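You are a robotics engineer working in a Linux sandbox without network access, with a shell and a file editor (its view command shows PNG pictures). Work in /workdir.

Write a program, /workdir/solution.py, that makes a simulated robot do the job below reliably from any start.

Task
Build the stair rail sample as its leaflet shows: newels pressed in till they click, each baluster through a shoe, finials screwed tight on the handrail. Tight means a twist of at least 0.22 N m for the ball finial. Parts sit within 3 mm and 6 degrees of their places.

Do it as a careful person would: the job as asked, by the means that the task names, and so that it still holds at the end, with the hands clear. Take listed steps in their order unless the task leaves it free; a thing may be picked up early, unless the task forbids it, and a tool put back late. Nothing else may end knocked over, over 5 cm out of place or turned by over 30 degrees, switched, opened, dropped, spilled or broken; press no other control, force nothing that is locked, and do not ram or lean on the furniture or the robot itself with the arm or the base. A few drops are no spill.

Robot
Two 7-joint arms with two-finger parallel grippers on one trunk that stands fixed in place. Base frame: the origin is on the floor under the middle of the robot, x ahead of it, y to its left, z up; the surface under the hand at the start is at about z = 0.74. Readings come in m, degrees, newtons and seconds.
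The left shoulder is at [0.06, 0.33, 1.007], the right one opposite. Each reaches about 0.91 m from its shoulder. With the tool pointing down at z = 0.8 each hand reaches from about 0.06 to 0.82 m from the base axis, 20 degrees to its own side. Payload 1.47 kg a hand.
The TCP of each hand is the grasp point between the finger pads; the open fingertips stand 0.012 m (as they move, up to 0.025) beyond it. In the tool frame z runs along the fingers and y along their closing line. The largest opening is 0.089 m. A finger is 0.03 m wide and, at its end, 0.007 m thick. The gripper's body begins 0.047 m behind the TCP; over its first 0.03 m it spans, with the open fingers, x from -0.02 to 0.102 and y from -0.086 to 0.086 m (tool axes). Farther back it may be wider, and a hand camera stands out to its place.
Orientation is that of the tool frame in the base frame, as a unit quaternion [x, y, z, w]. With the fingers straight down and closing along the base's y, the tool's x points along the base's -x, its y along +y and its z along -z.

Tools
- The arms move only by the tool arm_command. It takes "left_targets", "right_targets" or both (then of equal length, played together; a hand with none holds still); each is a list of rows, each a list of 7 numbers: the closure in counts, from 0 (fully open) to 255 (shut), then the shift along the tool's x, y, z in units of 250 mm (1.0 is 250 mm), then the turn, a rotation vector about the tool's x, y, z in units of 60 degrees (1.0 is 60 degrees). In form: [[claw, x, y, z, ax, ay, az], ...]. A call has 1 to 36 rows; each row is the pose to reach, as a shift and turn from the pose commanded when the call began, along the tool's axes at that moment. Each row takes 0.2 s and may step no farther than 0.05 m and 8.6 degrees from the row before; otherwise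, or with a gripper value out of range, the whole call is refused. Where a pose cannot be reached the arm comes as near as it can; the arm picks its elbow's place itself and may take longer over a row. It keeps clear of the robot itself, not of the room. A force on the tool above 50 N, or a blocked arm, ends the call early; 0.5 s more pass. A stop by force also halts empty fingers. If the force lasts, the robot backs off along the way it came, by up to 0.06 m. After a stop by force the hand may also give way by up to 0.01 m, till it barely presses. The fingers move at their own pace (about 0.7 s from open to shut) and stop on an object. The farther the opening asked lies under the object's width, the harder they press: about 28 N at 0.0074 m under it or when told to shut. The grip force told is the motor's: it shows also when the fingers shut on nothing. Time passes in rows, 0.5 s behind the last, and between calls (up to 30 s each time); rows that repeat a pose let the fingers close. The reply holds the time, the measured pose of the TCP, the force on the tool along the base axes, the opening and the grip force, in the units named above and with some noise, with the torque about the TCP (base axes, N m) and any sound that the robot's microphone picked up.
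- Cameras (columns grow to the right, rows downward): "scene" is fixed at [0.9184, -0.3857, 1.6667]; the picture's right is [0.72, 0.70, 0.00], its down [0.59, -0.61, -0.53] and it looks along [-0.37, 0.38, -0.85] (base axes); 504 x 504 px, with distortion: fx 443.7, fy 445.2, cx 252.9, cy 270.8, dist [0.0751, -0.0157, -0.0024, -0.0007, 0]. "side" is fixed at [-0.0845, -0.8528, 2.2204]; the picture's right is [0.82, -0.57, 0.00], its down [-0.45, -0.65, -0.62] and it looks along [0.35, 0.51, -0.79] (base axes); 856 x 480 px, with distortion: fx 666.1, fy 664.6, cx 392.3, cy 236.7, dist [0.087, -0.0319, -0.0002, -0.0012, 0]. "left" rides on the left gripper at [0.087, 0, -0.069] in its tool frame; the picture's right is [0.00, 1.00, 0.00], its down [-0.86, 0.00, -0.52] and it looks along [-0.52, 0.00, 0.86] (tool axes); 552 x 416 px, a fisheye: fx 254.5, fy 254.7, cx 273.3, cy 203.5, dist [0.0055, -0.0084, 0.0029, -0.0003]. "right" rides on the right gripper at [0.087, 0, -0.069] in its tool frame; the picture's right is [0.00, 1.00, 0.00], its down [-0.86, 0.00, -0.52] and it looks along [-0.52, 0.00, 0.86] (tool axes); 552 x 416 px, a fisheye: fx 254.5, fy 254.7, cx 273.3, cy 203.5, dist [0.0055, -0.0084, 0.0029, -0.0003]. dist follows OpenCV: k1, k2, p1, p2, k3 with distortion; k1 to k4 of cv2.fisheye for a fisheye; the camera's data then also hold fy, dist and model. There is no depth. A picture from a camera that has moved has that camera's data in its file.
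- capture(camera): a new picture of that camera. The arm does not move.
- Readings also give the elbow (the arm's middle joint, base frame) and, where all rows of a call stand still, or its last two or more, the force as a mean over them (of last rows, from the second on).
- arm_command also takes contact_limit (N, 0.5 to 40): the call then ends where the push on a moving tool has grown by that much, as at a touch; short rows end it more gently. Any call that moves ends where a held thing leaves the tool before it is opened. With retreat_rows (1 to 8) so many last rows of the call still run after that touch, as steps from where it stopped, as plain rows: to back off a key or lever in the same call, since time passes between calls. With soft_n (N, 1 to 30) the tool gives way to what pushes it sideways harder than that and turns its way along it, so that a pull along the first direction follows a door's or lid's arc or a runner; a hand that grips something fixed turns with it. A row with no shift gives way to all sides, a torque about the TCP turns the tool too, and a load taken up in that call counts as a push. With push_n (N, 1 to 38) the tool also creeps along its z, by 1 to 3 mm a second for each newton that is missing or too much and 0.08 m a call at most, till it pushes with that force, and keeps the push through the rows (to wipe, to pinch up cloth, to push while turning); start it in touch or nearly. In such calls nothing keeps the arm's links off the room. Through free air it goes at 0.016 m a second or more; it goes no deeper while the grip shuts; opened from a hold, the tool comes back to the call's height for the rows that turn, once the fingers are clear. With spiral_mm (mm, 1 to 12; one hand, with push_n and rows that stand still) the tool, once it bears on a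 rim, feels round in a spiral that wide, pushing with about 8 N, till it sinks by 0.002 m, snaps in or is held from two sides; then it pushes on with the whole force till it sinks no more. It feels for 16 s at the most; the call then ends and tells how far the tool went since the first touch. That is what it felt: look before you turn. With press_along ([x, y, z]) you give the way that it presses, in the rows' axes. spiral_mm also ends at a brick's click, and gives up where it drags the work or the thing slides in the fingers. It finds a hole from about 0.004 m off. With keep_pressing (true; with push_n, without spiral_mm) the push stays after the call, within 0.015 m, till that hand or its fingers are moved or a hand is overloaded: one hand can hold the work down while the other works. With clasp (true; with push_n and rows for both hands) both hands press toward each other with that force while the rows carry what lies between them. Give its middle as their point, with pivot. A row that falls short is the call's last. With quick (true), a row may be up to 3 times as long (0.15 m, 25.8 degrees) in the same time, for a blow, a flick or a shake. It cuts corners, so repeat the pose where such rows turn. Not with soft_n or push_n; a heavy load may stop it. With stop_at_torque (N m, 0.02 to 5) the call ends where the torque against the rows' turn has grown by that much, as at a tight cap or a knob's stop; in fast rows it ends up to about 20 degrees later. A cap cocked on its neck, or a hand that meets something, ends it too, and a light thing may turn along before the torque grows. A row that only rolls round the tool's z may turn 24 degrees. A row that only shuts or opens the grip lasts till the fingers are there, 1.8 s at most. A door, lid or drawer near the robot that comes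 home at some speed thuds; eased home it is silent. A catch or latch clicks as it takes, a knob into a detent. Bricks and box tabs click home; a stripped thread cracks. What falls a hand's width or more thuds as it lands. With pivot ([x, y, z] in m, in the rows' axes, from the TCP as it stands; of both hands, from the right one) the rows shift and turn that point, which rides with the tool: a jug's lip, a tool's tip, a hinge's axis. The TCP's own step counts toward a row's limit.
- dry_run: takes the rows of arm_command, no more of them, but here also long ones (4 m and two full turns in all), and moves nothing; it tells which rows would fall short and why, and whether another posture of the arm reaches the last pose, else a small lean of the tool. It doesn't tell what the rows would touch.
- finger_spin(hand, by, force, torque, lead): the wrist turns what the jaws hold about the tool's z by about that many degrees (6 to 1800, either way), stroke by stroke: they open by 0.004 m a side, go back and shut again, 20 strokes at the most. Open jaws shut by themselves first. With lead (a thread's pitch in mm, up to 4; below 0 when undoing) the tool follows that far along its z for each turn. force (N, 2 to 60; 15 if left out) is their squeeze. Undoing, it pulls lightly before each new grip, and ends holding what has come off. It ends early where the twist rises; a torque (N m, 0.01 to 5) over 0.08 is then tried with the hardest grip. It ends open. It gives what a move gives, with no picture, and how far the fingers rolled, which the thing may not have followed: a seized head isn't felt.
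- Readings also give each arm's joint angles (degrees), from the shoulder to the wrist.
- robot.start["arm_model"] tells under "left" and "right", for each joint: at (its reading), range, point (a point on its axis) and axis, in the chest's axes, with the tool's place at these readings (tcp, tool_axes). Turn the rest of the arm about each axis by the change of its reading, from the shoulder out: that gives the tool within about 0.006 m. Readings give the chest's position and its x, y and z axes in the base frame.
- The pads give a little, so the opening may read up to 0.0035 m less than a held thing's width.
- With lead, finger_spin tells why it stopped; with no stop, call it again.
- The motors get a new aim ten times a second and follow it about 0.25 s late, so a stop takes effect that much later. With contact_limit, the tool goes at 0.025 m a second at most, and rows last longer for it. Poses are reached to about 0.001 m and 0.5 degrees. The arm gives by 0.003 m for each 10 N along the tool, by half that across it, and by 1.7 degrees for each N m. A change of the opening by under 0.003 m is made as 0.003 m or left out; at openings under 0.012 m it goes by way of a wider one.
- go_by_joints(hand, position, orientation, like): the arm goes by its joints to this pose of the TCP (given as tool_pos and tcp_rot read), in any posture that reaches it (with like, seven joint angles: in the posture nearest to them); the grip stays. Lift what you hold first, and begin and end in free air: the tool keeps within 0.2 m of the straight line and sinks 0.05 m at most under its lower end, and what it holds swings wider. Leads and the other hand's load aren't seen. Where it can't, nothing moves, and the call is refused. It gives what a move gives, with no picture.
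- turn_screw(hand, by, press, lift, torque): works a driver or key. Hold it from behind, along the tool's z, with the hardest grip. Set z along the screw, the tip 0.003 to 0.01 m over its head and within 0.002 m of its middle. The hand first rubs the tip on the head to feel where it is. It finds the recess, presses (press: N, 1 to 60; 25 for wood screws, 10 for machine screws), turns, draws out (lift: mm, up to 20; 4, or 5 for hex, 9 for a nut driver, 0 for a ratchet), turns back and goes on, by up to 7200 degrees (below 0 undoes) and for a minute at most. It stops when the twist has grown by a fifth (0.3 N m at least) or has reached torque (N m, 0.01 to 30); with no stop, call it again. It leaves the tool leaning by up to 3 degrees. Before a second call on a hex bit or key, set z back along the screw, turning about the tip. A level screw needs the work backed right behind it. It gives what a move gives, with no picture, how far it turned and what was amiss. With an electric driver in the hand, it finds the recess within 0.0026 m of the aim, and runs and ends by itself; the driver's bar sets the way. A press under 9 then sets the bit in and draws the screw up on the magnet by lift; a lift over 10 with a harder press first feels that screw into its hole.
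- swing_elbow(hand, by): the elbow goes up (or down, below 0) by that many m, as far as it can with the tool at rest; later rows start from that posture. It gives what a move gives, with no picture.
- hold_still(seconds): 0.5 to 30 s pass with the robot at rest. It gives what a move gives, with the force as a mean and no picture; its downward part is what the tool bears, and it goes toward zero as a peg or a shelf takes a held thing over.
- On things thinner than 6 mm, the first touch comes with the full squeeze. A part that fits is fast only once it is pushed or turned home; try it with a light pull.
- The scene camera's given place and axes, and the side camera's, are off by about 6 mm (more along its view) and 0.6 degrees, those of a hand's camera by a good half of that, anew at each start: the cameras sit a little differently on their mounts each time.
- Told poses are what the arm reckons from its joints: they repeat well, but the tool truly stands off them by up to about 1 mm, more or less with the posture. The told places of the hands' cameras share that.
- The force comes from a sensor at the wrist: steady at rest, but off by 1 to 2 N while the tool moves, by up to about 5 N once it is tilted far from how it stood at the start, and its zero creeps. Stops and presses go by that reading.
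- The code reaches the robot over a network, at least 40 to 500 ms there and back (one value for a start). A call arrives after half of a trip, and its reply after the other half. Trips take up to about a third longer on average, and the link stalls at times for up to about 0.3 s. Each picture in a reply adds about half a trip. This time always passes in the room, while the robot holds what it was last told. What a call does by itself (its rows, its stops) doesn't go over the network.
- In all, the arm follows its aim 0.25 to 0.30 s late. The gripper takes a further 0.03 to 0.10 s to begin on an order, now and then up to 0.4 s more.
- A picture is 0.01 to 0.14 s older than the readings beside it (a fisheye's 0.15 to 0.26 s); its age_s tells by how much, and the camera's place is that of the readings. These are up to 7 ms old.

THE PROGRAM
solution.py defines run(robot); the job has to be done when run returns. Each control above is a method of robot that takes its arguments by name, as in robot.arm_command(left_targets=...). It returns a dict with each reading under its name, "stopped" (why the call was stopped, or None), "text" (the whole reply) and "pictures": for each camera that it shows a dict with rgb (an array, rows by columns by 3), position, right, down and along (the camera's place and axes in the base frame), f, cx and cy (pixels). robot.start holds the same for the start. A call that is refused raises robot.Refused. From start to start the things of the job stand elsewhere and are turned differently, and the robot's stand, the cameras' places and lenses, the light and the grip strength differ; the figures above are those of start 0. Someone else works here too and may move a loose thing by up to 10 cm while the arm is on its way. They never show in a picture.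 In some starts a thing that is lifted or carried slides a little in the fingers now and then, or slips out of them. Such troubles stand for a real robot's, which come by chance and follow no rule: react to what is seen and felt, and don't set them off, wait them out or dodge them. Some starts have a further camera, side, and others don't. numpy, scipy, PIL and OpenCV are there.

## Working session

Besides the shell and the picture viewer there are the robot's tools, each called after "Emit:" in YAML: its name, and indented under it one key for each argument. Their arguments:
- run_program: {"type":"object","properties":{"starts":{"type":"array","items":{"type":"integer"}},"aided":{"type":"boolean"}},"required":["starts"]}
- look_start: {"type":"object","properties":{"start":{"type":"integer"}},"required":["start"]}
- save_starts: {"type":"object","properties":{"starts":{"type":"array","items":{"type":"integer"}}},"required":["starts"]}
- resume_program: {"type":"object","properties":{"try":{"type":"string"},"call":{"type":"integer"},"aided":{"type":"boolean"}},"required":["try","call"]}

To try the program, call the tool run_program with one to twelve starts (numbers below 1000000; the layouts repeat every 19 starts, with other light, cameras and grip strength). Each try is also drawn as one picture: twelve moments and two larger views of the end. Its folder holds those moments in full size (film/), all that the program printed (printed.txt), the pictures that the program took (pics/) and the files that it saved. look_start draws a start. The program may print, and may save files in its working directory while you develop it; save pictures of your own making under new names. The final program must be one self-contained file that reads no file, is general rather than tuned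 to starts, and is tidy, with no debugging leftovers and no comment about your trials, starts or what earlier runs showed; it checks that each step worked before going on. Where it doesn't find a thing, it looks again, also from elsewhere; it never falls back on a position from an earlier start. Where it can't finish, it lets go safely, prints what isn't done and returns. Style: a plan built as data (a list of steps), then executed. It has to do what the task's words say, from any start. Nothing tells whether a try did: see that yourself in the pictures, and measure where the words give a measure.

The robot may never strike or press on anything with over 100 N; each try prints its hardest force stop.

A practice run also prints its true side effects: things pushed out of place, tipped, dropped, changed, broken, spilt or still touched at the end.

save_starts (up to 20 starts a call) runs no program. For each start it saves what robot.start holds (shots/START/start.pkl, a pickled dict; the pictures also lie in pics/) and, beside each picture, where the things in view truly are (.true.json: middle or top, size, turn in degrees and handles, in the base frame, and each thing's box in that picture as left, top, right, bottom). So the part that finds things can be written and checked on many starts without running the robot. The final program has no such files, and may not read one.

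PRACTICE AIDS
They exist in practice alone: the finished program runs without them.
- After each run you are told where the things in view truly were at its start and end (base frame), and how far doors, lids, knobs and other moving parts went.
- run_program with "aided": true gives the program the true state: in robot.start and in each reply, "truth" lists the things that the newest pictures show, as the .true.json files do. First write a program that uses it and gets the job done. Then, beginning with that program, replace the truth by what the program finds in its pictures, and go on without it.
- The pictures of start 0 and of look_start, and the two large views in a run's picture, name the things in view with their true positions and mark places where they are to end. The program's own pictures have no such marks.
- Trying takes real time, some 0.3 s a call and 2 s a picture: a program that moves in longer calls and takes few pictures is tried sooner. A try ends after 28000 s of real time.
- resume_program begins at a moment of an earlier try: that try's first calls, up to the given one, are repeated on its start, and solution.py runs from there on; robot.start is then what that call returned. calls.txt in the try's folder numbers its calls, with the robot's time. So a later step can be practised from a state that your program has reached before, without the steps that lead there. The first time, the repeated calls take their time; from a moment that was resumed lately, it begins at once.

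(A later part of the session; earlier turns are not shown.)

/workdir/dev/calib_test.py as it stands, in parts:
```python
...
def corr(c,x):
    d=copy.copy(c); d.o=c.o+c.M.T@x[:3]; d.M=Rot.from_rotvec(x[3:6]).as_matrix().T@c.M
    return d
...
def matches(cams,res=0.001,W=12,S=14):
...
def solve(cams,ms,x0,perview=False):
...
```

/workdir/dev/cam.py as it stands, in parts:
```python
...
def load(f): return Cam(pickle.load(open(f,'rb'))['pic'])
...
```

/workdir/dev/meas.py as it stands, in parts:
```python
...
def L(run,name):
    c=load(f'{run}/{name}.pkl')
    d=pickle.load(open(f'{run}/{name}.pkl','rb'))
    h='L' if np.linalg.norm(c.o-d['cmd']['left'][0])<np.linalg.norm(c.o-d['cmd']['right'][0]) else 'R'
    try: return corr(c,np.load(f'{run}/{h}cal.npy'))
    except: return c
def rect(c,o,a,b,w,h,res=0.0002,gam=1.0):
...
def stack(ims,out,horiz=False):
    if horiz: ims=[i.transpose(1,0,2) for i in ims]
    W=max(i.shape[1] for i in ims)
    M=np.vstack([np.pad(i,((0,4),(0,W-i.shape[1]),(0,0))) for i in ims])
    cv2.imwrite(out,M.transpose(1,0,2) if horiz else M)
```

Emit:
run_program:
  starts: [0,1,2,3,4,5,6,7,8,9]
  aided: true

```text
start 0: the program ran to its end; ended at 126 s after 80 calls; force stops 0; side effects: none; picture: runs/006_start0/film.png
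truly, at the start (base frame, m): oak sample base middle [0.557, 0.087, 0.763], turned -88.0 degrees; oak shoe rail middle [0.709, 0.122, 0.748], turned 73.0 degrees; iron shoe middle [0.711, -0.08, 0.751], turned 158.0 degrees; twisted baluster middle [0.546, -0.231, 0.843], turned -97.0 degrees; iron shoe middle [0.584, -0.334, 0.751], turned -137.0 degrees; knuckle baluster middle [0.486, -0.224, 0.843], turned -97.0 degrees; iron shoe middle [0.826, -0.145, 0.751], turned -75.0 degrees; knuckle baluster middle [0.605, -0.239, 0.843], turned -97.0 degrees; iron shoe middle [0.398, -0.288, 0.751], turned -18.0 degrees; twisted baluster middle [0.665, -0.246, 0.843], turned -97.0 degrees; white newel skirt middle [0.439, 0.546, 0.753], turned 99.0 degrees; oak newel skirt middle [0.689, 0.452, 0.753], turned 173.0 degrees; oak handrail middle [0.448, 0.053, 0.76], turned -90.0 degrees; white newel middle [0.392, 0.376, 0.761], turned -85.0 degrees; oak newel middle [0.68, 0.578, 0.761], turned -35.0 degrees; ball finial middle [0.574, 0.568, 0.757], turned -167.0 degrees
truly, at the end (base frame, m): oak sample base middle [0.557, 0.087, 0.763], turned -88.0 degrees; oak shoe rail middle [0.709, 0.122, 0.748], turned 73.0 degrees; iron shoe middle [0.711, -0.08, 0.751], turned 158.0 degrees; twisted baluster middle [0.546, -0.231, 0.843], turned -97.0 degrees; iron shoe middle [0.584, -0.334, 0.751], turned -137.0 degrees; knuckle baluster middle [0.486, -0.224, 0.843], turned -97.0 degrees; iron shoe middle [0.826, -0.145, 0.751], turned -75.0 degrees; knuckle baluster middle [0.605, -0.239, 0.843], turned -97.0 degrees; iron shoe middle [0.398, -0.288, 0.751], turned -18.0 degrees; twisted baluster middle [0.665, -0.246, 0.843], turned -97.0 degrees; white newel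 skirt middle [0.439, 0.546, 0.753], turned 99.0 degrees; oak newel skirt middle [0.689, 0.452, 0.753], turned 173.0 degrees; oak handrail middle [0.448, 0.053, 0.76], turned -90.0 degrees; white newel middle [0.392, 0.376, 0.761], turned -85.0 degrees; oak newel middle [0.68, 0.578, 0.761], turned -35.0 degrees; ball finial middle [0.574, 0.568, 0.757], turned -167.0 degrees

start 1: the program ran to its end; ended at 93 s after 52 calls; force stops 0; side effects: none; picture: runs/006_start1/film.png
truly, at the start (base frame, m): oak sample base middle [0.551, 0.058, 0.763], turned -91.0 degrees; oak shoe rail middle [0.676, 0.086, 0.748], turned -93.0 degrees; iron shoe middle [0.579, -0.354, 0.751], turned 69.0 degrees; twisted baluster middle [0.559, -0.246, 0.843], turned -98.0 degrees; iron shoe middle [0.758, -0.123, 0.751], turned 114.0 degrees; knuckle baluster middle [0.5, -0.238, 0.843], turned -98.0 degrees; iron shoe middle [0.407, -0.26, 0.751], turned -151.0 degrees; knuckle baluster middle [0.619, -0.254, 0.843], turned -98.0 degrees; iron shoe middle [0.764, -0.354, 0.751], turned 42.0 degrees; twisted baluster middle [0.678, -0.263, 0.843], turned -98.0 degrees; white newel skirt middle [0.594, 0.587, 0.753], turned -115.0 degrees; oak newel skirt middle [0.738, 0.505, 0.753], turned -15.0 degrees; oak handrail middle [0.445, 0.08, 0.76], turned -90.0 degrees; white newel middle [0.386, 0.328, 0.761], turned 83.0 degrees; oak newel middle [0.669, 0.27, 0.856], turned 134.0 degrees; ball finial middle [0.619, 0.464, 0.757], turned -61.0 degrees
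truly, at the end (base frame, m): oak sample base middle [0.551, 0.058, 0.763], turned -91.0 degrees; oak shoe rail middle [0.676, 0.086, 0.748], turned -93.0 degrees; iron shoe middle [0.579, -0.354, 0.751], turned 69.0 degrees; twisted baluster middle [0.559, -0.246, 0.843], turned -98.0 degrees; iron shoe middle [0.758, -0.123, 0.751], turned 114.0 degrees; knuckle baluster middle [0.5, -0.238, 0.843], turned -98.0 degrees; iron shoe middle [0.407, -0.26, 0.751], turned -151.0 degrees; knuckle baluster middle [0.619, -0.254, 0.843], turned -98.0 degrees; iron shoe middle [0.764, -0.354, 0.751], turned 42.0 degrees; twisted baluster middle [0.678, -0.263, 0.843], turned -98.0 degrees; white newel skirt middle [0.594, 0.587, 0.753], turned -115.0 degrees; oak newel skirt middle [0.738, 0.505, 0.753], turned -15.0 degrees; oak handrail middle [0.445, 0.08, 0.76], turned -90.0 degrees; white newel middle [0.386, 0.328, 0.761], turned 83.0 degrees; oak newel middle [0.669, 0.27, 0.856], turned 134.0 degrees; ball finial middle [0.619, 0.464, 0.757], turned -61.0 degrees

start 2: the program ran to its end; ended at 70 s after 52 calls; force stops 0; side effects: none; picture: runs/006_start2/film.png
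truly, at the start (base frame, m): oak sample base middle [0.564, -0.032, 0.763], turned -87.0 degrees; oak shoe rail middle [0.704, -0.126, 0.748], turned 94.0 degrees; iron shoe middle [0.57, -0.488, 0.751], turned 150.0 degrees; twisted baluster middle [0.501, -0.349, 0.843], turned -73.0 degrees; iron shoe middle [0.683, -0.484, 0.751], turned 176.0 degrees; knuckle baluster middle [0.444, -0.367, 0.843], turned -73.0 degrees; iron shoe middle [0.868, -0.358, 0.751], turned -161.0 degrees; knuckle baluster middle [0.559, -0.332, 0.843], turned -73.0 degrees; iron shoe middle [0.475, -0.458, 0.751], turned -141.0 degrees; twisted baluster middle [0.616, -0.315, 0.843], turned -73.0 degrees; white newel skirt middle [0.788, 0.393, 0.753], turned -44.0 degrees; oak newel skirt middle [0.631, 0.457, 0.753], turned -161.0 degrees; oak handrail middle [0.442, -0.014, 0.76], turned -88.0 degrees; white newel middle [0.709, 0.164, 0.856], turned -93.0 degrees; oak newel middle [0.607, 0.34, 0.856], turned -111.0 degrees; ball finial middle [0.44, 0.298, 0.757], turned 26.0 degrees
truly, at the end (base frame, m): oak sample base middle [0.564, -0.032, 0.763], turned -87.0 degrees; oak shoe rail middle [0.704, -0.126, 0.748], turned 94.0 degrees; iron shoe middle [0.57, -0.488, 0.751], turned 150.0 degrees; twisted baluster middle [0.501, -0.349, 0.843], turned -73.0 degrees; iron shoe middle [0.683, -0.484, 0.751], turned 176.0 degrees; knuckle baluster middle [0.444, -0.367, 0.843], turned -73.0 degrees; iron shoe middle [0.868, -0.358, 0.751], turned -161.0 degrees; knuckle baluster middle [0.559, -0.332, 0.843], turned -73.0 degrees; iron shoe middle [0.475, -0.458, 0.751], turned -141.0 degrees; twisted baluster middle [0.616, -0.315, 0.843], turned -73.0 degrees; white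 newel skirt middle [0.788, 0.393, 0.753], turned -44.0 degrees; oak newel skirt middle [0.631, 0.457, 0.753], turned -161.0 degrees; oak handrail middle [0.442, -0.014, 0.76], turned -88.0 degrees; white newel middle [0.709, 0.164, 0.856], turned -93.0 degrees; oak newel middle [0.607, 0.34, 0.856], turned -111.0 degrees; ball finial middle [0.44, 0.298, 0.757], turned 26.0 degrees

start 3: the program ran to its end; ended at 69 s after 52 calls; force stops 0; side effects: none; picture: runs/006_start3/film.png
truly, at the start (base frame, m): oak sample base middle [0.503, 0.081, 0.763], turned -91.0 degrees; oak shoe rail middle [0.625, 0.079, 0.748], turned -91.0 degrees; iron shoe middle [0.649, -0.107, 0.751], turned -137.0 degrees; twisted baluster middle [0.502, -0.209, 0.843], turned -87.0 degrees; iron shoe middle [0.806, -0.262, 0.751], turned 2.0 degrees; knuckle baluster middle [0.442, -0.212, 0.843], turned -87.0 degrees; iron shoe middle [0.475, -0.305, 0.751], turned -123.0 degrees; knuckle baluster middle [0.562, -0.206, 0.843], turned -87.0 degrees; iron shoe middle [0.716, -0.266, 0.751], turned -25.0 degrees; twisted baluster middle [0.621, -0.203, 0.843], turned -87.0 degrees; white newel skirt middle [0.5, 0.49, 0.753], turned -61.0 degrees; oak newel skirt middle [0.704, 0.544, 0.753], turned 46.0 degrees; oak handrail middle [0.392, 0.07, 0.76], turned -92.0 degrees; white newel middle [0.419, 0.345, 0.856], turned -119.0 degrees; oak newel middle [0.706, 0.352, 0.761], turned 57.0 degrees; ball finial middle [0.411, 0.453, 0.757], turned 63.0 degrees
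truly, at the end (base frame, m): oak sample base middle [0.503, 0.081, 0.763], turned -91.0 degrees; oak shoe rail middle [0.625, 0.079, 0.748], turned -91.0 degrees; iron shoe middle [0.649, -0.107, 0.751], turned -137.0 degrees; twisted baluster middle [0.502, -0.209, 0.843], turned -87.0 degrees; iron shoe middle [0.806, -0.262, 0.751], turned 2.0 degrees; knuckle baluster middle [0.442, -0.212, 0.843], turned -87.0 degrees; iron shoe middle [0.475, -0.305, 0.751], turned -123.0 degrees; knuckle baluster middle [0.562, -0.206, 0.843], turned -87.0 degrees; iron shoe middle [0.716, -0.266, 0.751], turned -25.0 degrees; twisted baluster middle [0.621, -0.203, 0.843], turned -87.0 degrees; white newel skirt middle [0.5, 0.49, 0.753], turned -61.0 degrees; oak newel skirt middle [0.704, 0.544, 0.753], turned 46.0 degrees; oak handrail middle [0.392, 0.07, 0.76], turned -92.0 degrees; white newel middle [0.419, 0.345, 0.856], turned -119.0 degrees; oak newel middle [0.706, 0.352, 0.761], turned 57.0 degrees; ball finial middle [0.411, 0.453, 0.757], turned 63.0 degrees

start 4: the program ran to its end; ended at 86 s after 52 calls; force stops 0; side effects: none; picture: runs/006_start4/film.png
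truly, at the start (base frame, m): oak sample base middle [0.518, -0.021, 0.763], turned -91.0 degrees; oak shoe rail middle [0.66, 0.0, 0.748], turned -100.0 degrees; iron shoe middle [0.681, -0.179, 0.751], turned -23.0 degrees; twisted baluster middle [0.521, -0.31, 0.843], turned -95.0 degrees; iron shoe middle [0.377, -0.26, 0.751], turned -39.0 degrees; knuckle baluster middle [0.461, -0.305, 0.843], turned -95.0 degrees; iron shoe middle [0.458, -0.397, 0.751], turned 159.0 degrees; knuckle baluster middle [0.581, -0.315, 0.843], turned -95.0 degrees; iron shoe middle [0.736, -0.319, 0.751], turned -98.0 degrees; twisted baluster middle [0.641, -0.319, 0.843], turned -95.0 degrees; white newel skirt middle [0.388, 0.268, 0.753], turned 56.0 degrees; oak newel skirt middle [0.477, 0.438, 0.753], turned 100.0 degrees; oak handrail middle [0.405, -0.021, 0.76], turned -88.0 degrees; white newel middle [0.563, 0.372, 0.856], turned 174.0 degrees; oak newel middle [0.705, 0.291, 0.761], turned -97.0 degrees; ball finial middle [0.64, 0.349, 0.757], turned -147.0 degrees
truly, at the end (base frame, m): oak sample base middle [0.518, -0.021, 0.763], turned -91.0 degrees; oak shoe rail middle [0.66, 0.0, 0.748], turned -100.0 degrees; iron shoe middle [0.681, -0.179, 0.751], turned -23.0 degrees; twisted baluster middle [0.521, -0.31, 0.843], turned -95.0 degrees; iron shoe middle [0.377, -0.26, 0.751], turned -39.0 degrees; knuckle baluster middle [0.461, -0.305, 0.843], turned -95.0 degrees; iron shoe middle [0.458, -0.397, 0.751], turned 159.0 degrees; knuckle baluster middle [0.581, -0.315, 0.843], turned -95.0 degrees; iron shoe middle [0.736, -0.319, 0.751], turned -98.0 degrees; twisted baluster middle [0.641, -0.319, 0.843], turned -95.0 degrees; white newel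 skirt middle [0.388, 0.268, 0.753], turned 56.0 degrees; oak newel skirt middle [0.477, 0.438, 0.753], turned 100.0 degrees; oak handrail middle [0.405, -0.021, 0.76], turned -88.0 degrees; white newel middle [0.563, 0.372, 0.856], turned 174.0 degrees; oak newel middle [0.705, 0.291, 0.761], turned -97.0 degrees; ball finial middle [0.64, 0.349, 0.757], turned -147.0 degrees

start 5: the program ran to its end; ended at 88 s after 52 calls; force stops 0; side effects: none; picture: runs/006_start5/film.png
truly, at the start (base frame, m): oak sample base middle [0.464, -0.095, 0.763], turned -87.0 degrees; oak shoe rail middle [0.578, -0.168, 0.748], turned -93.0 degrees; iron shoe middle [0.374, -0.475, 0.751], turned 91.0 degrees; twisted baluster middle [0.445, -0.372, 0.843], turned -85.0 degrees; iron shoe middle [0.516, -0.454, 0.751], turned 146.0 degrees; knuckle baluster middle [0.385, -0.378, 0.843], turned -85.0 degrees; iron shoe middle [0.47, -0.525, 0.751], turned 6.0 degrees; knuckle baluster middle [0.504, -0.367, 0.843], turned -85.0 degrees; iron shoe middle [0.594, -0.456, 0.751], turned 175.0 degrees; twisted baluster middle [0.564, -0.361, 0.843], turned -85.0 degrees; white newel skirt middle [0.7, 0.21, 0.753], turned -18.0 degrees; oak newel skirt middle [0.658, 0.385, 0.753], turned -53.0 degrees; oak handrail middle [0.334, -0.09, 0.76], turned 93.0 degrees; white newel middle [0.603, 0.113, 0.761], turned -105.0 degrees; oak newel middle [0.513, 0.334, 0.761], turned 142.0 degrees; ball finial middle [0.386, 0.345, 0.757], turned 100.0 degrees
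truly, at the end (base frame, m): oak sample base middle [0.464, -0.095, 0.763], turned -87.0 degrees; oak shoe rail middle [0.578, -0.168, 0.748], turned -93.0 degrees; iron shoe middle [0.374, -0.475, 0.751], turned 91.0 degrees; twisted baluster middle [0.445, -0.372, 0.843], turned -85.0 degrees; iron shoe middle [0.516, -0.454, 0.751], turned 146.0 degrees; knuckle baluster middle [0.385, -0.378, 0.843], turned -85.0 degrees; iron shoe middle [0.47, -0.525, 0.751], turned 6.0 degrees; knuckle baluster middle [0.504, -0.367, 0.843], turned -85.0 degrees; iron shoe middle [0.594, -0.456, 0.751], turned 175.0 degrees; twisted baluster middle [0.564, -0.361, 0.843], turned -85.0 degrees; white newel skirt middle [0.7, 0.21, 0.753], turned -18.0 degrees; oak newel skirt middle [0.658, 0.385, 0.753], turned -53.0 degrees; oak handrail middle [0.334, -0.09, 0.76], turned 93.0 degrees; white newel middle [0.603, 0.113, 0.761], turned -105.0 degrees; oak newel middle [0.513, 0.334, 0.761], turned 142.0 degrees; ball finial middle [0.386, 0.345, 0.757], turned 100.0 degrees

start 6: the program ran to its end; ended at 67 s after 52 calls; force stops 0; side effects: none; picture: runs/006_start6/film.png
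truly, at the start (base frame, m): oak sample base middle [0.448, 0.057, 0.763], turned -93.0 degrees; oak shoe rail middle [0.606, 0.083, 0.748], turned -101.0 degrees; iron shoe middle [0.617, -0.095, 0.751], turned -28.0 degrees; twisted baluster middle [0.544, -0.241, 0.843], turned -84.0 degrees; iron shoe middle [0.343, -0.204, 0.751], turned 178.0 degrees; knuckle baluster middle [0.484, -0.247, 0.843], turned -84.0 degrees; iron shoe middle [0.591, -0.325, 0.751], turned -62.0 degrees; knuckle baluster middle [0.603, -0.235, 0.843], turned -84.0 degrees; iron shoe middle [0.576, -0.39, 0.751], turned -56.0 degrees; twisted baluster middle [0.663, -0.23, 0.843], turned -84.0 degrees; white newel skirt middle [0.39, 0.548, 0.753], turned 99.0 degrees; oak newel skirt middle [0.525, 0.61, 0.753], turned 100.0 degrees; oak handrail middle [0.317, 0.239, 0.76], turned -95.0 degrees; white newel middle [0.652, 0.456, 0.856], turned 38.0 degrees; oak newel middle [0.676, 0.353, 0.761], turned 27.0 degrees; ball finial middle [0.317, 0.532, 0.757], turned -91.0 degrees
truly, at the end (base frame, m): oak sample base middle [0.448, 0.057, 0.763], turned -93.0 degrees; oak shoe rail middle [0.606, 0.083, 0.748], turned -101.0 degrees; iron shoe middle [0.617, -0.095, 0.751], turned -28.0 degrees; twisted baluster middle [0.544, -0.241, 0.843], turned -84.0 degrees; iron shoe middle [0.343, -0.204, 0.751], turned 178.0 degrees; knuckle baluster middle [0.484, -0.247, 0.843], turned -84.0 degrees; iron shoe middle [0.591, -0.325, 0.751], turned -62.0 degrees; knuckle baluster middle [0.603, -0.235, 0.843], turned -84.0 degrees; iron shoe middle [0.576, -0.39, 0.751], turned -56.0 degrees; twisted baluster middle [0.663, -0.23, 0.843], turned -84.0 degrees; white newel skirt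 middle [0.39, 0.548, 0.753], turned 99.0 degrees; oak newel skirt middle [0.525, 0.61, 0.753], turned 100.0 degrees; oak handrail middle [0.317, 0.239, 0.76], turned -95.0 degrees; white newel middle [0.652, 0.456, 0.856], turned 38.0 degrees; oak newel middle [0.676, 0.353, 0.761], turned 27.0 degrees; ball finial middle [0.317, 0.532, 0.757], turned -91.0 degrees

start 7: the program ran to its end; ended at 66 s after 52 calls; force stops 0; side effects: none; picture: runs/006_start7/film.png
truly, at the start (base frame, m): oak sample base middle [0.516, -0.02, 0.763], turned -90.0 degrees; oak shoe rail middle [0.673, -0.026, 0.748], turned -107.0 degrees; iron shoe middle [0.386, -0.443, 0.751], turned 35.0 degrees; twisted baluster middle [0.416, -0.318, 0.843], turned -79.0 degrees; iron shoe middle [0.728, -0.329, 0.751], turned -162.0 degrees; knuckle baluster middle [0.357, -0.33, 0.843], turned -79.0 degrees; iron shoe middle [0.638, -0.396, 0.751], turned -115.0 degrees; knuckle baluster middle [0.475, -0.307, 0.843], turned -79.0 degrees; iron shoe middle [0.679, -0.454, 0.751], turned 160.0 degrees; twisted baluster middle [0.533, -0.295, 0.843], turned -79.0 degrees; white newel skirt middle [0.483, 0.462, 0.753], turned -148.0 degrees; oak newel skirt middle [0.4, 0.31, 0.753], turned -99.0 degrees; oak handrail middle [0.33, 0.009, 0.76], turned -90.0 degrees; white newel middle [0.604, 0.375, 0.856], turned 170.0 degrees; oak newel middle [0.694, 0.259, 0.761], turned -92.0 degrees; ball finial middle [0.631, 0.166, 0.757], turned 61.0 degrees
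truly, at the end (base frame, m): oak sample base middle [0.516, -0.02, 0.763], turned -90.0 degrees; oak shoe rail middle [0.673, -0.026, 0.748], turned -107.0 degrees; iron shoe middle [0.386, -0.443, 0.751], turned 35.0 degrees; twisted baluster middle [0.416, -0.318, 0.843], turned -79.0 degrees; iron shoe middle [0.728, -0.329, 0.751], turned -162.0 degrees; knuckle baluster middle [0.357, -0.33, 0.843], turned -79.0 degrees; iron shoe middle [0.638, -0.396, 0.751], turned -115.0 degrees; knuckle baluster middle [0.475, -0.307, 0.843], turned -79.0 degrees; iron shoe middle [0.679, -0.454, 0.751], turned 160.0 degrees; twisted baluster middle [0.533, -0.295, 0.843], turned -79.0 degrees; white newel skirt middle [0.483, 0.462, 0.753], turned -148.0 degrees; oak newel skirt middle [0.4, 0.31, 0.753], turned -99.0 degrees; oak handrail middle [0.33, 0.009, 0.76], turned -90.0 degrees; white newel middle [0.604, 0.375, 0.856], turned 170.0 degrees; oak newel middle [0.694, 0.259, 0.761], turned -92.0 degrees; ball finial middle [0.631, 0.166, 0.757], turned 61.0 degrees

start 8: the program ran to its end; ended at 73 s after 52 calls; force stops 0; side effects: none; picture: runs/006_start8/film.png
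truly, at the start (base frame, m): oak sample base middle [0.579, 0.03, 0.763], turned -90.0 degrees; oak shoe rail middle [0.699, -0.068, 0.748], turned 99.0 degrees; iron shoe middle [0.813, -0.356, 0.751], turned 161.0 degrees; twisted baluster middle [0.616, -0.261, 0.843], turned -90.0 degrees; iron shoe middle [0.403, -0.117, 0.751], turned 2.0 degrees; knuckle baluster middle [0.556, -0.261, 0.843], turned -90.0 degrees; iron shoe middle [0.537, -0.345, 0.751], turned 15.0 degrees; knuckle baluster middle [0.676, -0.26, 0.843], turned -90.0 degrees; iron shoe middle [0.855, -0.264, 0.751], turned -109.0 degrees; twisted baluster middle [0.736, -0.26, 0.843], turned -90.0 degrees; white newel skirt middle [0.588, 0.483, 0.753], turned -3.0 degrees; oak newel skirt middle [0.762, 0.481, 0.753], turned 176.0 degrees; oak handrail middle [0.475, 0.034, 0.76], turned -90.0 degrees; white newel middle [0.778, 0.342, 0.761], turned -35.0 degrees; oak newel middle [0.413, 0.392, 0.761], turned 68.0 degrees; ball finial middle [0.777, 0.281, 0.757], turned 2.0 degrees
truly, at the end (base frame, m): oak sample base middle [0.579, 0.03, 0.763], turned -90.0 degrees; oak shoe rail middle [0.699, -0.068, 0.748], turned 99.0 degrees; iron shoe middle [0.813, -0.356, 0.751], turned 161.0 degrees; twisted baluster middle [0.616, -0.261, 0.843], turned -90.0 degrees; iron shoe middle [0.403, -0.117, 0.751], turned 2.0 degrees; knuckle baluster middle [0.556, -0.261, 0.843], turned -90.0 degrees; iron shoe middle [0.537, -0.345, 0.751], turned 15.0 degrees; knuckle baluster middle [0.676, -0.26, 0.843], turned -90.0 degrees; iron shoe middle [0.855, -0.264, 0.751], turned -109.0 degrees; twisted baluster middle [0.736, -0.26, 0.843], turned -90.0 degrees; white newel skirt middle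 [0.588, 0.483, 0.753], turned -3.0 degrees; oak newel skirt middle [0.762, 0.481, 0.753], turned 176.0 degrees; oak handrail middle [0.475, 0.034, 0.76], turned -90.0 degrees; white newel middle [0.778, 0.342, 0.761], turned -35.0 degrees; oak newel middle [0.413, 0.392, 0.761], turned 68.0 degrees; ball finial middle [0.777, 0.281, 0.757], turned 2.0 degrees

start 9: the program ran to its end; ended at 121 s after 80 calls; force stops 0; side effects: none; picture: runs/006_start9/film.png
truly, at the start (base frame, m): oak sample base middle [0.504, 0.094, 0.763], turned -90.0 degrees; oak shoe rail middle [0.635, 0.08, 0.748], turned -90.0 degrees; iron shoe middle [0.688, -0.233, 0.751], turned -100.0 degrees; twisted baluster middle [0.489, -0.218, 0.843], turned -92.0 degrees; iron shoe middle [0.461, -0.332, 0.751], turned 48.0 degrees; knuckle baluster middle [0.429, -0.216, 0.843], turned -92.0 degrees; iron shoe middle [0.36, -0.276, 0.751], turned 106.0 degrees; knuckle baluster middle [0.548, -0.22, 0.843], turned -92.0 degrees; iron shoe middle [0.693, -0.054, 0.751], turned 81.0 degrees; twisted baluster middle [0.608, -0.222, 0.843], turned -92.0 degrees; white newel skirt middle [0.426, 0.363, 0.753], turned 23.0 degrees; oak newel skirt middle [0.632, 0.268, 0.753], turned -113.0 degrees; oak handrail middle [0.391, 0.078, 0.76], turned -92.0 degrees; white newel middle [0.716, 0.386, 0.761], turned 142.0 degrees; oak newel middle [0.695, 0.522, 0.761], turned -178.0 degrees; ball finial middle [0.334, 0.337, 0.757], turned -174.0 degrees
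truly, at the end (base frame, m): oak sample base middle [0.504, 0.094, 0.763], turned -90.0 degrees; oak shoe rail middle [0.635, 0.08, 0.748], turned -90.0 degrees; iron shoe middle [0.688, -0.233, 0.751], turned -100.0 degrees; twisted baluster middle [0.489, -0.218, 0.843], turned -92.0 degrees; iron shoe middle [0.461, -0.332, 0.751], turned 48.0 degrees; knuckle baluster middle [0.429, -0.216, 0.843], turned -92.0 degrees; iron shoe middle [0.36, -0.276, 0.751], turned 106.0 degrees; knuckle baluster middle [0.548, -0.22, 0.843], turned -92.0 degrees; iron shoe middle [0.693, -0.054, 0.751], turned 81.0 degrees; twisted baluster middle [0.608, -0.222, 0.843], turned -92.0 degrees; white newel skirt middle [0.426, 0.363, 0.753], turned 23.0 degrees; oak newel skirt middle [0.632, 0.268, 0.753], turned -113.0 degrees; oak handrail middle [0.391, 0.078, 0.76], turned -92.0 degrees; white newel middle [0.716, 0.386, 0.761], turned 142.0 degrees; oak newel middle [0.695, 0.522, 0.761], turned -178.0 degrees; ball finial middle [0.334, 0.337, 0.757], turned -174.0 degrees
```

```bash
cd /workdir; grep -h -E "refused|unreach" runs/006*/log.txt; grep "^move left" runs/006_start0/log.txt | sed 's/.*F/F/'; python3 - <<'E'
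import sys;sys.path.insert(0,'dev')
from meas import *
r='runs/006_start0'
for h in 'LR':
    cams=[load(f'{r}/{h}{k}.pkl') for k in range(8)];x=np.zeros(7)
    for it in range(2):
        ms=matches([corr(c,x) for c in cams],S=14 if it==0 else 5);x,e=solve(cams,ms,x)
    x,e=solve(cams,ms,x,True);np.save(f'{r}/{h}cal.npy',x[:7]);print(np.round(x[:7]*1000,2),e)
Z=np.array([0,0,-1.]);o=np.array([0.5,0.08,1.15])
X=np.array([1.,0,0])
stack([rect(L(r,'g0'),o,X,Z,0.24,0.28,0.0004,0.6),rect(L(r,'g2'),o,X,Z,0.2,0.28,0.0004,0.6),rect(L(r,'g2_180'),o,X,Z,0.2,0.28,0.0004,0.6)],'v/a.png',True)
E
```

```text
F [-0.2, -0.3, -0.1] w 0.0328 t 93.5 4.56
F [-0.3, 0.3, 0.0] w 0.0889 t 97.8 5.5
F [-0.2, 0.2, 0.1] w 0.068 t 100.4 3.1
F [-0.2, 0.2, 0.1] w 0.0469 t 103.4 3.15
F [-0.2, 0.1, 0.0] w 0.026 t 106.7 3.38
F [-0.2, 0.1, 0.1] w 0.0121 t 109.7 3.08
F [-0.4, 0.4, 0.0] w 0.0 t 112.7 3.43
F [-0.2, 0.2, 0.0] w 0.0889 t 117.4 5.98
F [-0.2, 0.2, -0.2] w 0.0889 t 121.3 5.46
F [0.0, 0.2, 0.0] w 0.0889 t 125.4 5.88
[-2.5   2.17  3.59 -1.75  0.94  5.15 -0.  ] 0.22157663349400059
[-1.09 -3.64 -7.49  1.27 -7.85  2.03  0.  ] 0.15849968386247637
```

View /workdir/v/a.png

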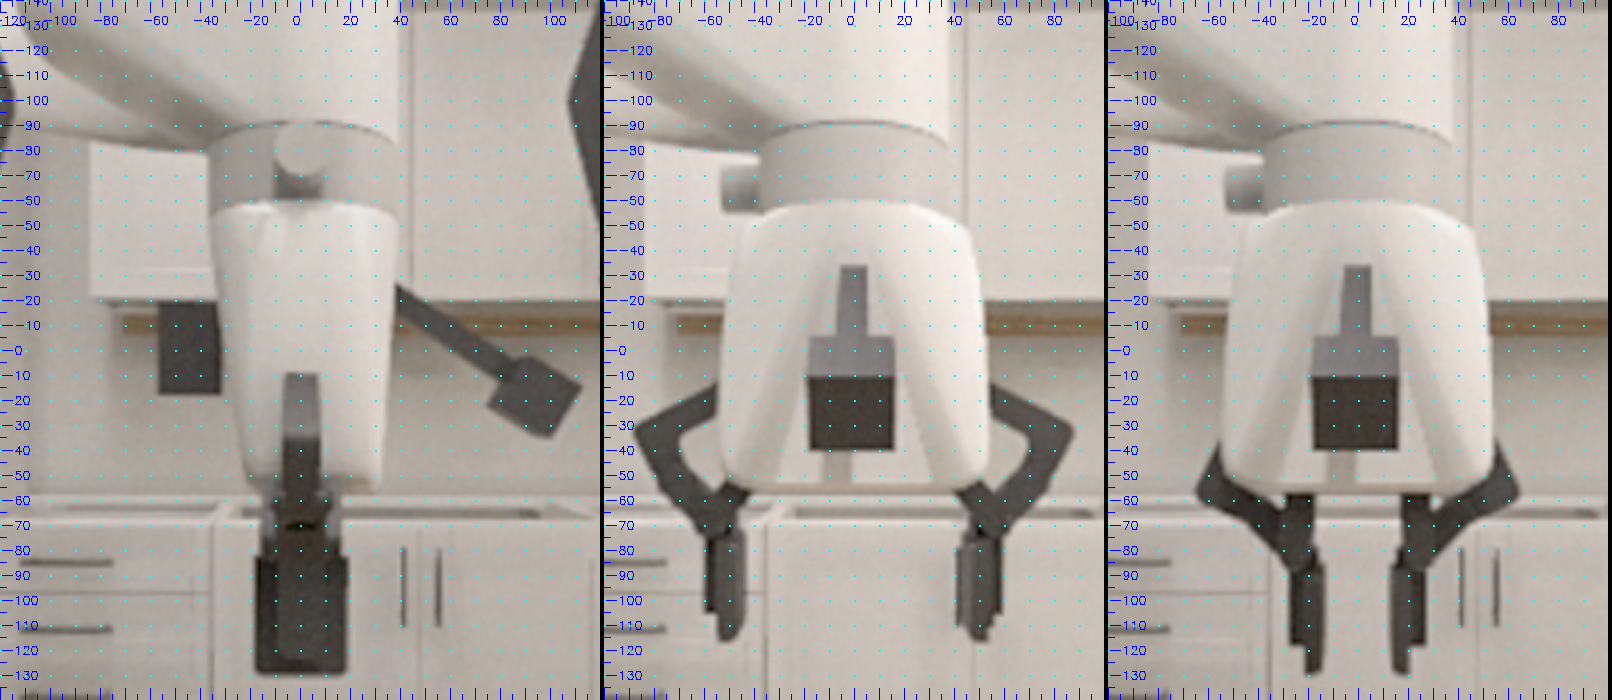

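```bash
cd /workdir; ls; ls dev runs; cat solution.py
```

```text
dev
mont.py
pics
runs
shots
solution.py
start0
tr.py
up.py
v
dev:
b1.py
base0.py
calib_test.py
cam.py
k0.py
kin0.py
meas.py

runs:
002_start0
003_start0
004_start0
004_start14
004_start2
004_start5
005_start0
005_start14
005_start2
005_start5
006_start0
006_start1
006_start2
006_start3
006_start4
006_start5
006_start6
006_start7
006_start8
006_start9
import numpy as np, time, pickle
from scipy.spatial.transform import Rotation as Rot
import cv2
def Rz(d): return Rot.from_euler('z',d,degrees=True).as_matrix()
def Ry(d): return Rot.from_euler('y',d,degrees=True).as_matrix()
def Rx(d): return Rot.from_euler('x',d,degrees=True).as_matrix()
DOWN=np.diag([-1.,1,-1])
class B:
    def __init__(s,robot):
        s.r=robot; s.last=robot.start; s.claw={'left':0,'right':0}; s.n=0
    def pose(s,h):
        return np.array(s.last[h+'_tool_pos']),Rot.from_quat(s.last[h+'_tcp_rot']).as_matrix()
    def move(s,h,p,R=None,claw=None,step=0.04,astep=8,**kw):
        p0,R0=s.pose(h)
        if R is None: R=R0
        if claw is not None: s.claw[h]=claw
        d=R0.T@(np.array(p)-p0); rv=Rot.from_matrix(R0.T@R).as_rotvec(degrees=True)
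        n=int(max(1,np.ceil(np.linalg.norm(d)/step),np.ceil(np.linalg.norm(rv)/astep)))
        rows=[[s.claw[h],*(d*k/n/0.25),*(rv*k/n/60)] for k in range(1,n+1)]
        rows=[[float(x) for x in r] for r in rows]
        t=time.time()
        s.last=s.r.arm_command(**{h+'_targets':rows},**kw)
        p1,R1=s.pose(h)
        print('move',h,np.round(p,4),'err',np.round((p1-p)*1000,1),np.round(Rot.from_matrix(R1@R.T).as_rotvec(degrees=True),2),s.last['stopped'],list(s.last.get('pictures',{})),'J',s.last[h+'_joint angles'],'t',s.last['time_s'],round(time.time()-t,2))
        return s.last
    def snap(s,cam,name):
        t=time.time()
        r=s.r.capture(camera=cam)
        pic=r['pictures'][cam]
        cv2.imwrite(name+'.png',pic['rgb'][...,::-1])
        pickle.dump({k:(dict(v) if k=='pic' else v) for k,v in dict(pic=pic,truth=r.get('truth'),text=r['text']).items()},open(name+'.pkl','wb'))
        print('snap',name,round(time.time()-t,2))
        return pic
def skew_rot(axis,ang):
    K=np.array([[0,-axis[2],axis[1]],[axis[2],0,-axis[0]],[-axis[1],axis[0],0]])
    return np.eye(3)+np.sin(ang)[:,None,None]*K+(1-np.cos(ang))[:,None,None]*(K@K)
class Chain:
    def __init__(s,m,chest):
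        s.at=np.radians(m['at']);s.lim=np.radians(m['range']);s.pt=np.array(m['point'])+chest
        s.ax=np.array(m['axis']);s.ax/=np.linalg.norm(s.ax,axis=1,keepdims=True)
        s.p0=np.array(m['tcp'])+chest;U,_,V=np.linalg.svd(np.array(m['tool_axes']).T);s.R0=U@V
    def fk(s,q):
        q=np.atleast_2d(q);n=len(q);R=np.tile(np.eye(3),(n,1,1));t=np.zeros((n,3));P=[];A=[]
        for i in range(7):
            p=R@s.pt[i]+t;P.append(p);A.append(R@s.ax[i])
            R=R@skew_rot(s.ax[i],q[:,i]-s.at[i]);t=p-R@s.pt[i]
        return R@s.p0+t,R@s.R0,np.stack(P,1),np.stack(A,1)
    def ik(s,p,R,q0,it=60,pull=0.0):
        q=np.array(np.atleast_2d(q0),float)
        for k in range(it):
            pc,Rc,P,A=s.fk(q)
            e=np.c_[p-pc,0.25*Rot.from_matrix(R@Rc.transpose(0,2,1)).as_rotvec()]
            e*=np.minimum(1,0.1/(np.linalg.norm(e,axis=1,keepdims=True)+1e-9))
            J=np.concatenate([np.cross(A,pc[:,None]-P),0.25*A],2).transpose(0,2,1)
            Ji=J.transpose(0,2,1)@np.linalg.inv(J@J.transpose(0,2,1)+1e-4*np.eye(6))
            dq=(Ji@e[...,None])[...,0]
            if pull and k<it-8:
                g=-pull*q*np.array([0,0,1,0,.3,0,.1]);dq+=g-(Ji@(J@g[...,None]))[...,0]
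            q=np.clip(q+dq,s.lim[:,0]+.05,s.lim[:,1]-.05)
        pc,Rc,_,_=s.fk(q)
        return q,np.linalg.norm(p-pc,axis=1)+0.25*Rot.from_matrix(R@Rc.transpose(0,2,1)).magnitude()
    def best(s,p,R):
        az=np.arctan2(p[1]-s.pt[0][1],p[0]-s.pt[0][0])*s.ax[0][2]
        q0=np.array([[az,0.2,0,1.7,0,j6,j7] for j6 in (1.2,-0.5) for j7 in (-2,0,2)])
        q,e=s.ik(p,R,q0,pull=0.3)
        c=e*1000+np.abs(q[:,2])+np.abs(q[:,4])*.3+np.abs(q[:,6])*.1
        k=c.argmin();return q[k],e[k]
def ori(yaw,tilt=0): return Rz(yaw)@DOWN@Ry(tilt)
class B1:
    def __init__(s,robot):
        s.r=robot; s.last=robot.start; s.claw={'left':0,'right':0}
        s.C={h:Chain(robot.start['arm_model'][h],np.array(robot.start['chest position'])) for h in s.claw}
        s.cmd={h:s.pose(h) for h in s.claw}; s.f=open('log.txt','w')
    def log(s,*a): print(*a,file=s.f,flush=True)
    def pose(s,h):
        return np.array(s.last[h+'_tool_pos']),Rot.from_quat(s.last[h+'_tcp_rot']).as_matrix()
    def rep(s,tag,h,t):
        p,R=s.cmd[h];p1,R1=s.pose(h)
        s.log(tag,h,np.round(p,4),'err',np.round((p1-p)*1000,1),np.round(Rot.from_matrix(R1@R.T).as_rotvec(degrees=True),2),s.last['stopped'],'J',s.last[h+'_joint angles'],'F',s.last[h+'_force'],'w',s.last[h+'_grip_width'],'t',s.last['time_s'],round(time.time()-t,2))
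    def move(s,h,p,R=None,claw=None,step=0.04,astep=8,hold=0,**kw):
        p0,R0=s.cmd[h]
        if R is None: R=R0
        if claw is not None: s.claw[h]=claw
        d=R0.T@(np.array(p)-p0); rv=Rot.from_matrix(R0.T@R).as_rotvec(degrees=True)
        n=int(max(1,np.ceil(np.linalg.norm(d)/step),np.ceil(np.linalg.norm(rv)/astep)))
        rows=[[s.claw[h],*(d*k/n/0.25),*(rv*k/n/60)] for k in list(range(1,n+1))+[n]*hold]
        rows=[[float(x) for x in r] for r in rows]
        t=time.time()
        s.last=s.r.arm_command(**{h+'_targets':rows},**kw)
        s.cmd[h]=(np.array(p,float),R); s.rep('move',h,t)
        if s.last['stopped'] or kw: s.log(s.last['text'])
        if s.last['stopped']: s.cmd[h]=s.pose(h)
        return s.last
    def go(s,h,p,R):
        q,e=s.C[h].best(np.array(p),R); t=time.time()
        if e>0.001: s.log('unreach',p,e); return False
        try: s.last=s.r.go_by_joints(hand=h,position=[float(x) for x in p],orientation=[float(x) for x in Rot.from_matrix(R).as_quat()],like=[float(x) for x in np.degrees(q)])
        except s.r.Refused as e: s.log('refused',e); return False
        s.cmd[h]=(np.array(p,float),R); s.rep('go',h,t); s.log('   like',np.round(np.degrees(q),1),[k for k in s.last if k not in s.r.start]); return True
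    def snap(s,cam,name):
        r=s.r.capture(camera=cam); pic=r['pictures'][cam]
        cv2.imwrite(name+'.png',pic['rgb'][...,::-1])
        pickle.dump(dict(pic=dict(pic),truth=r.get('truth'),cmd=dict(s.cmd),last={k:v for k,v in s.last.items() if k!='pictures'}),open(name+'.pkl','wb'))
        if cam in s.cmd:
            p,R=s.cmd[cam]
            s.log('snap',name,np.round(R.T@(pic['position']-p)*1000,2),np.round(R.T@pic['along'],4),np.round(R.T@pic['right'],4),pic['age_s'])
        return pic
    def peek(s,h,target,yaw,tilt,dist,name,zmin=0.80,shifts=((0,0,0),)):
        R=ori(yaw,tilt);cam=np.array([0.087,0,-0.069]); ax=np.array([-0.44,0,0.898])
        p=np.array(target)-R@(cam+ax*dist); p[2]=max(p[2],zmin)
        hi=np.array([p[0],p[1],max(p[2],1.04)])
        if not s.go(h,hi,R): return
        for k,d in enumerate(shifts):
            s.move(h,p+d,hold=3); s.snap(h,f'{name}{k}')
        s.move(h,hi)
VIEWS=[(0.60,0.36,20),(0.66,0.28,90),(0.45,0.30,90),(0.58,0.10,180),(0.62,0.42,180),(0.66,0.35,270),(0.55,0.12,270),(0.45,0.42,270)]
def run(robot):
    b=B1(robot)
    b.go('right',[0.30,-0.5,1.1],ori(180))
    for h,sg in (('left',1),('right',-1)):
        for k,(x,y,yaw) in enumerate(VIEWS):
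            if b.go(h,[x,y*sg,1.04],ori(yaw*sg,0)):
                b.last=robot.hold_still(seconds=0.5)
                b.snap(h,h[0].upper()+str(k))
        b.go(h,[0.30,0.5*sg,1.1],ori(180))
    b.snap('scene','scene')
    if robot.start['truth'][0]['centre'][:2] in ([0.557,0.087],[0.504,0.094]):
        b.go('left',[0.5,0.08,1.05],ori(180))
        b.go('right',[0.5,-0.12,1.17],ori(90,-59))
        b.move('right',b.cmd['right'][0],hold=2)
        b.snap('right','g0')
        b.move('left',b.cmd['left'][0],claw=160,hold=5);b.snap('right','g1')
        b.move('left',b.cmd['left'][0],ori(90),claw=0,hold=3);b.snap('right','g2')
        for c in (60,120,180,220,255):
            b.move('left',b.cmd['left'][0],claw=c,hold=5);b.snap('right',f'g2_{c}');b.snap('left',f'own{c}')
        b.move('left',b.cmd['left'][0],ori(180),claw=0,hold=3);b.move('left',b.cmd['left'][0],ori(270),claw=0,hold=3);b.snap('right','g4')
        b.move('left',[0.5,0.2,1.05],ori(180),claw=0,hold=3);b.snap('right','g5')
```

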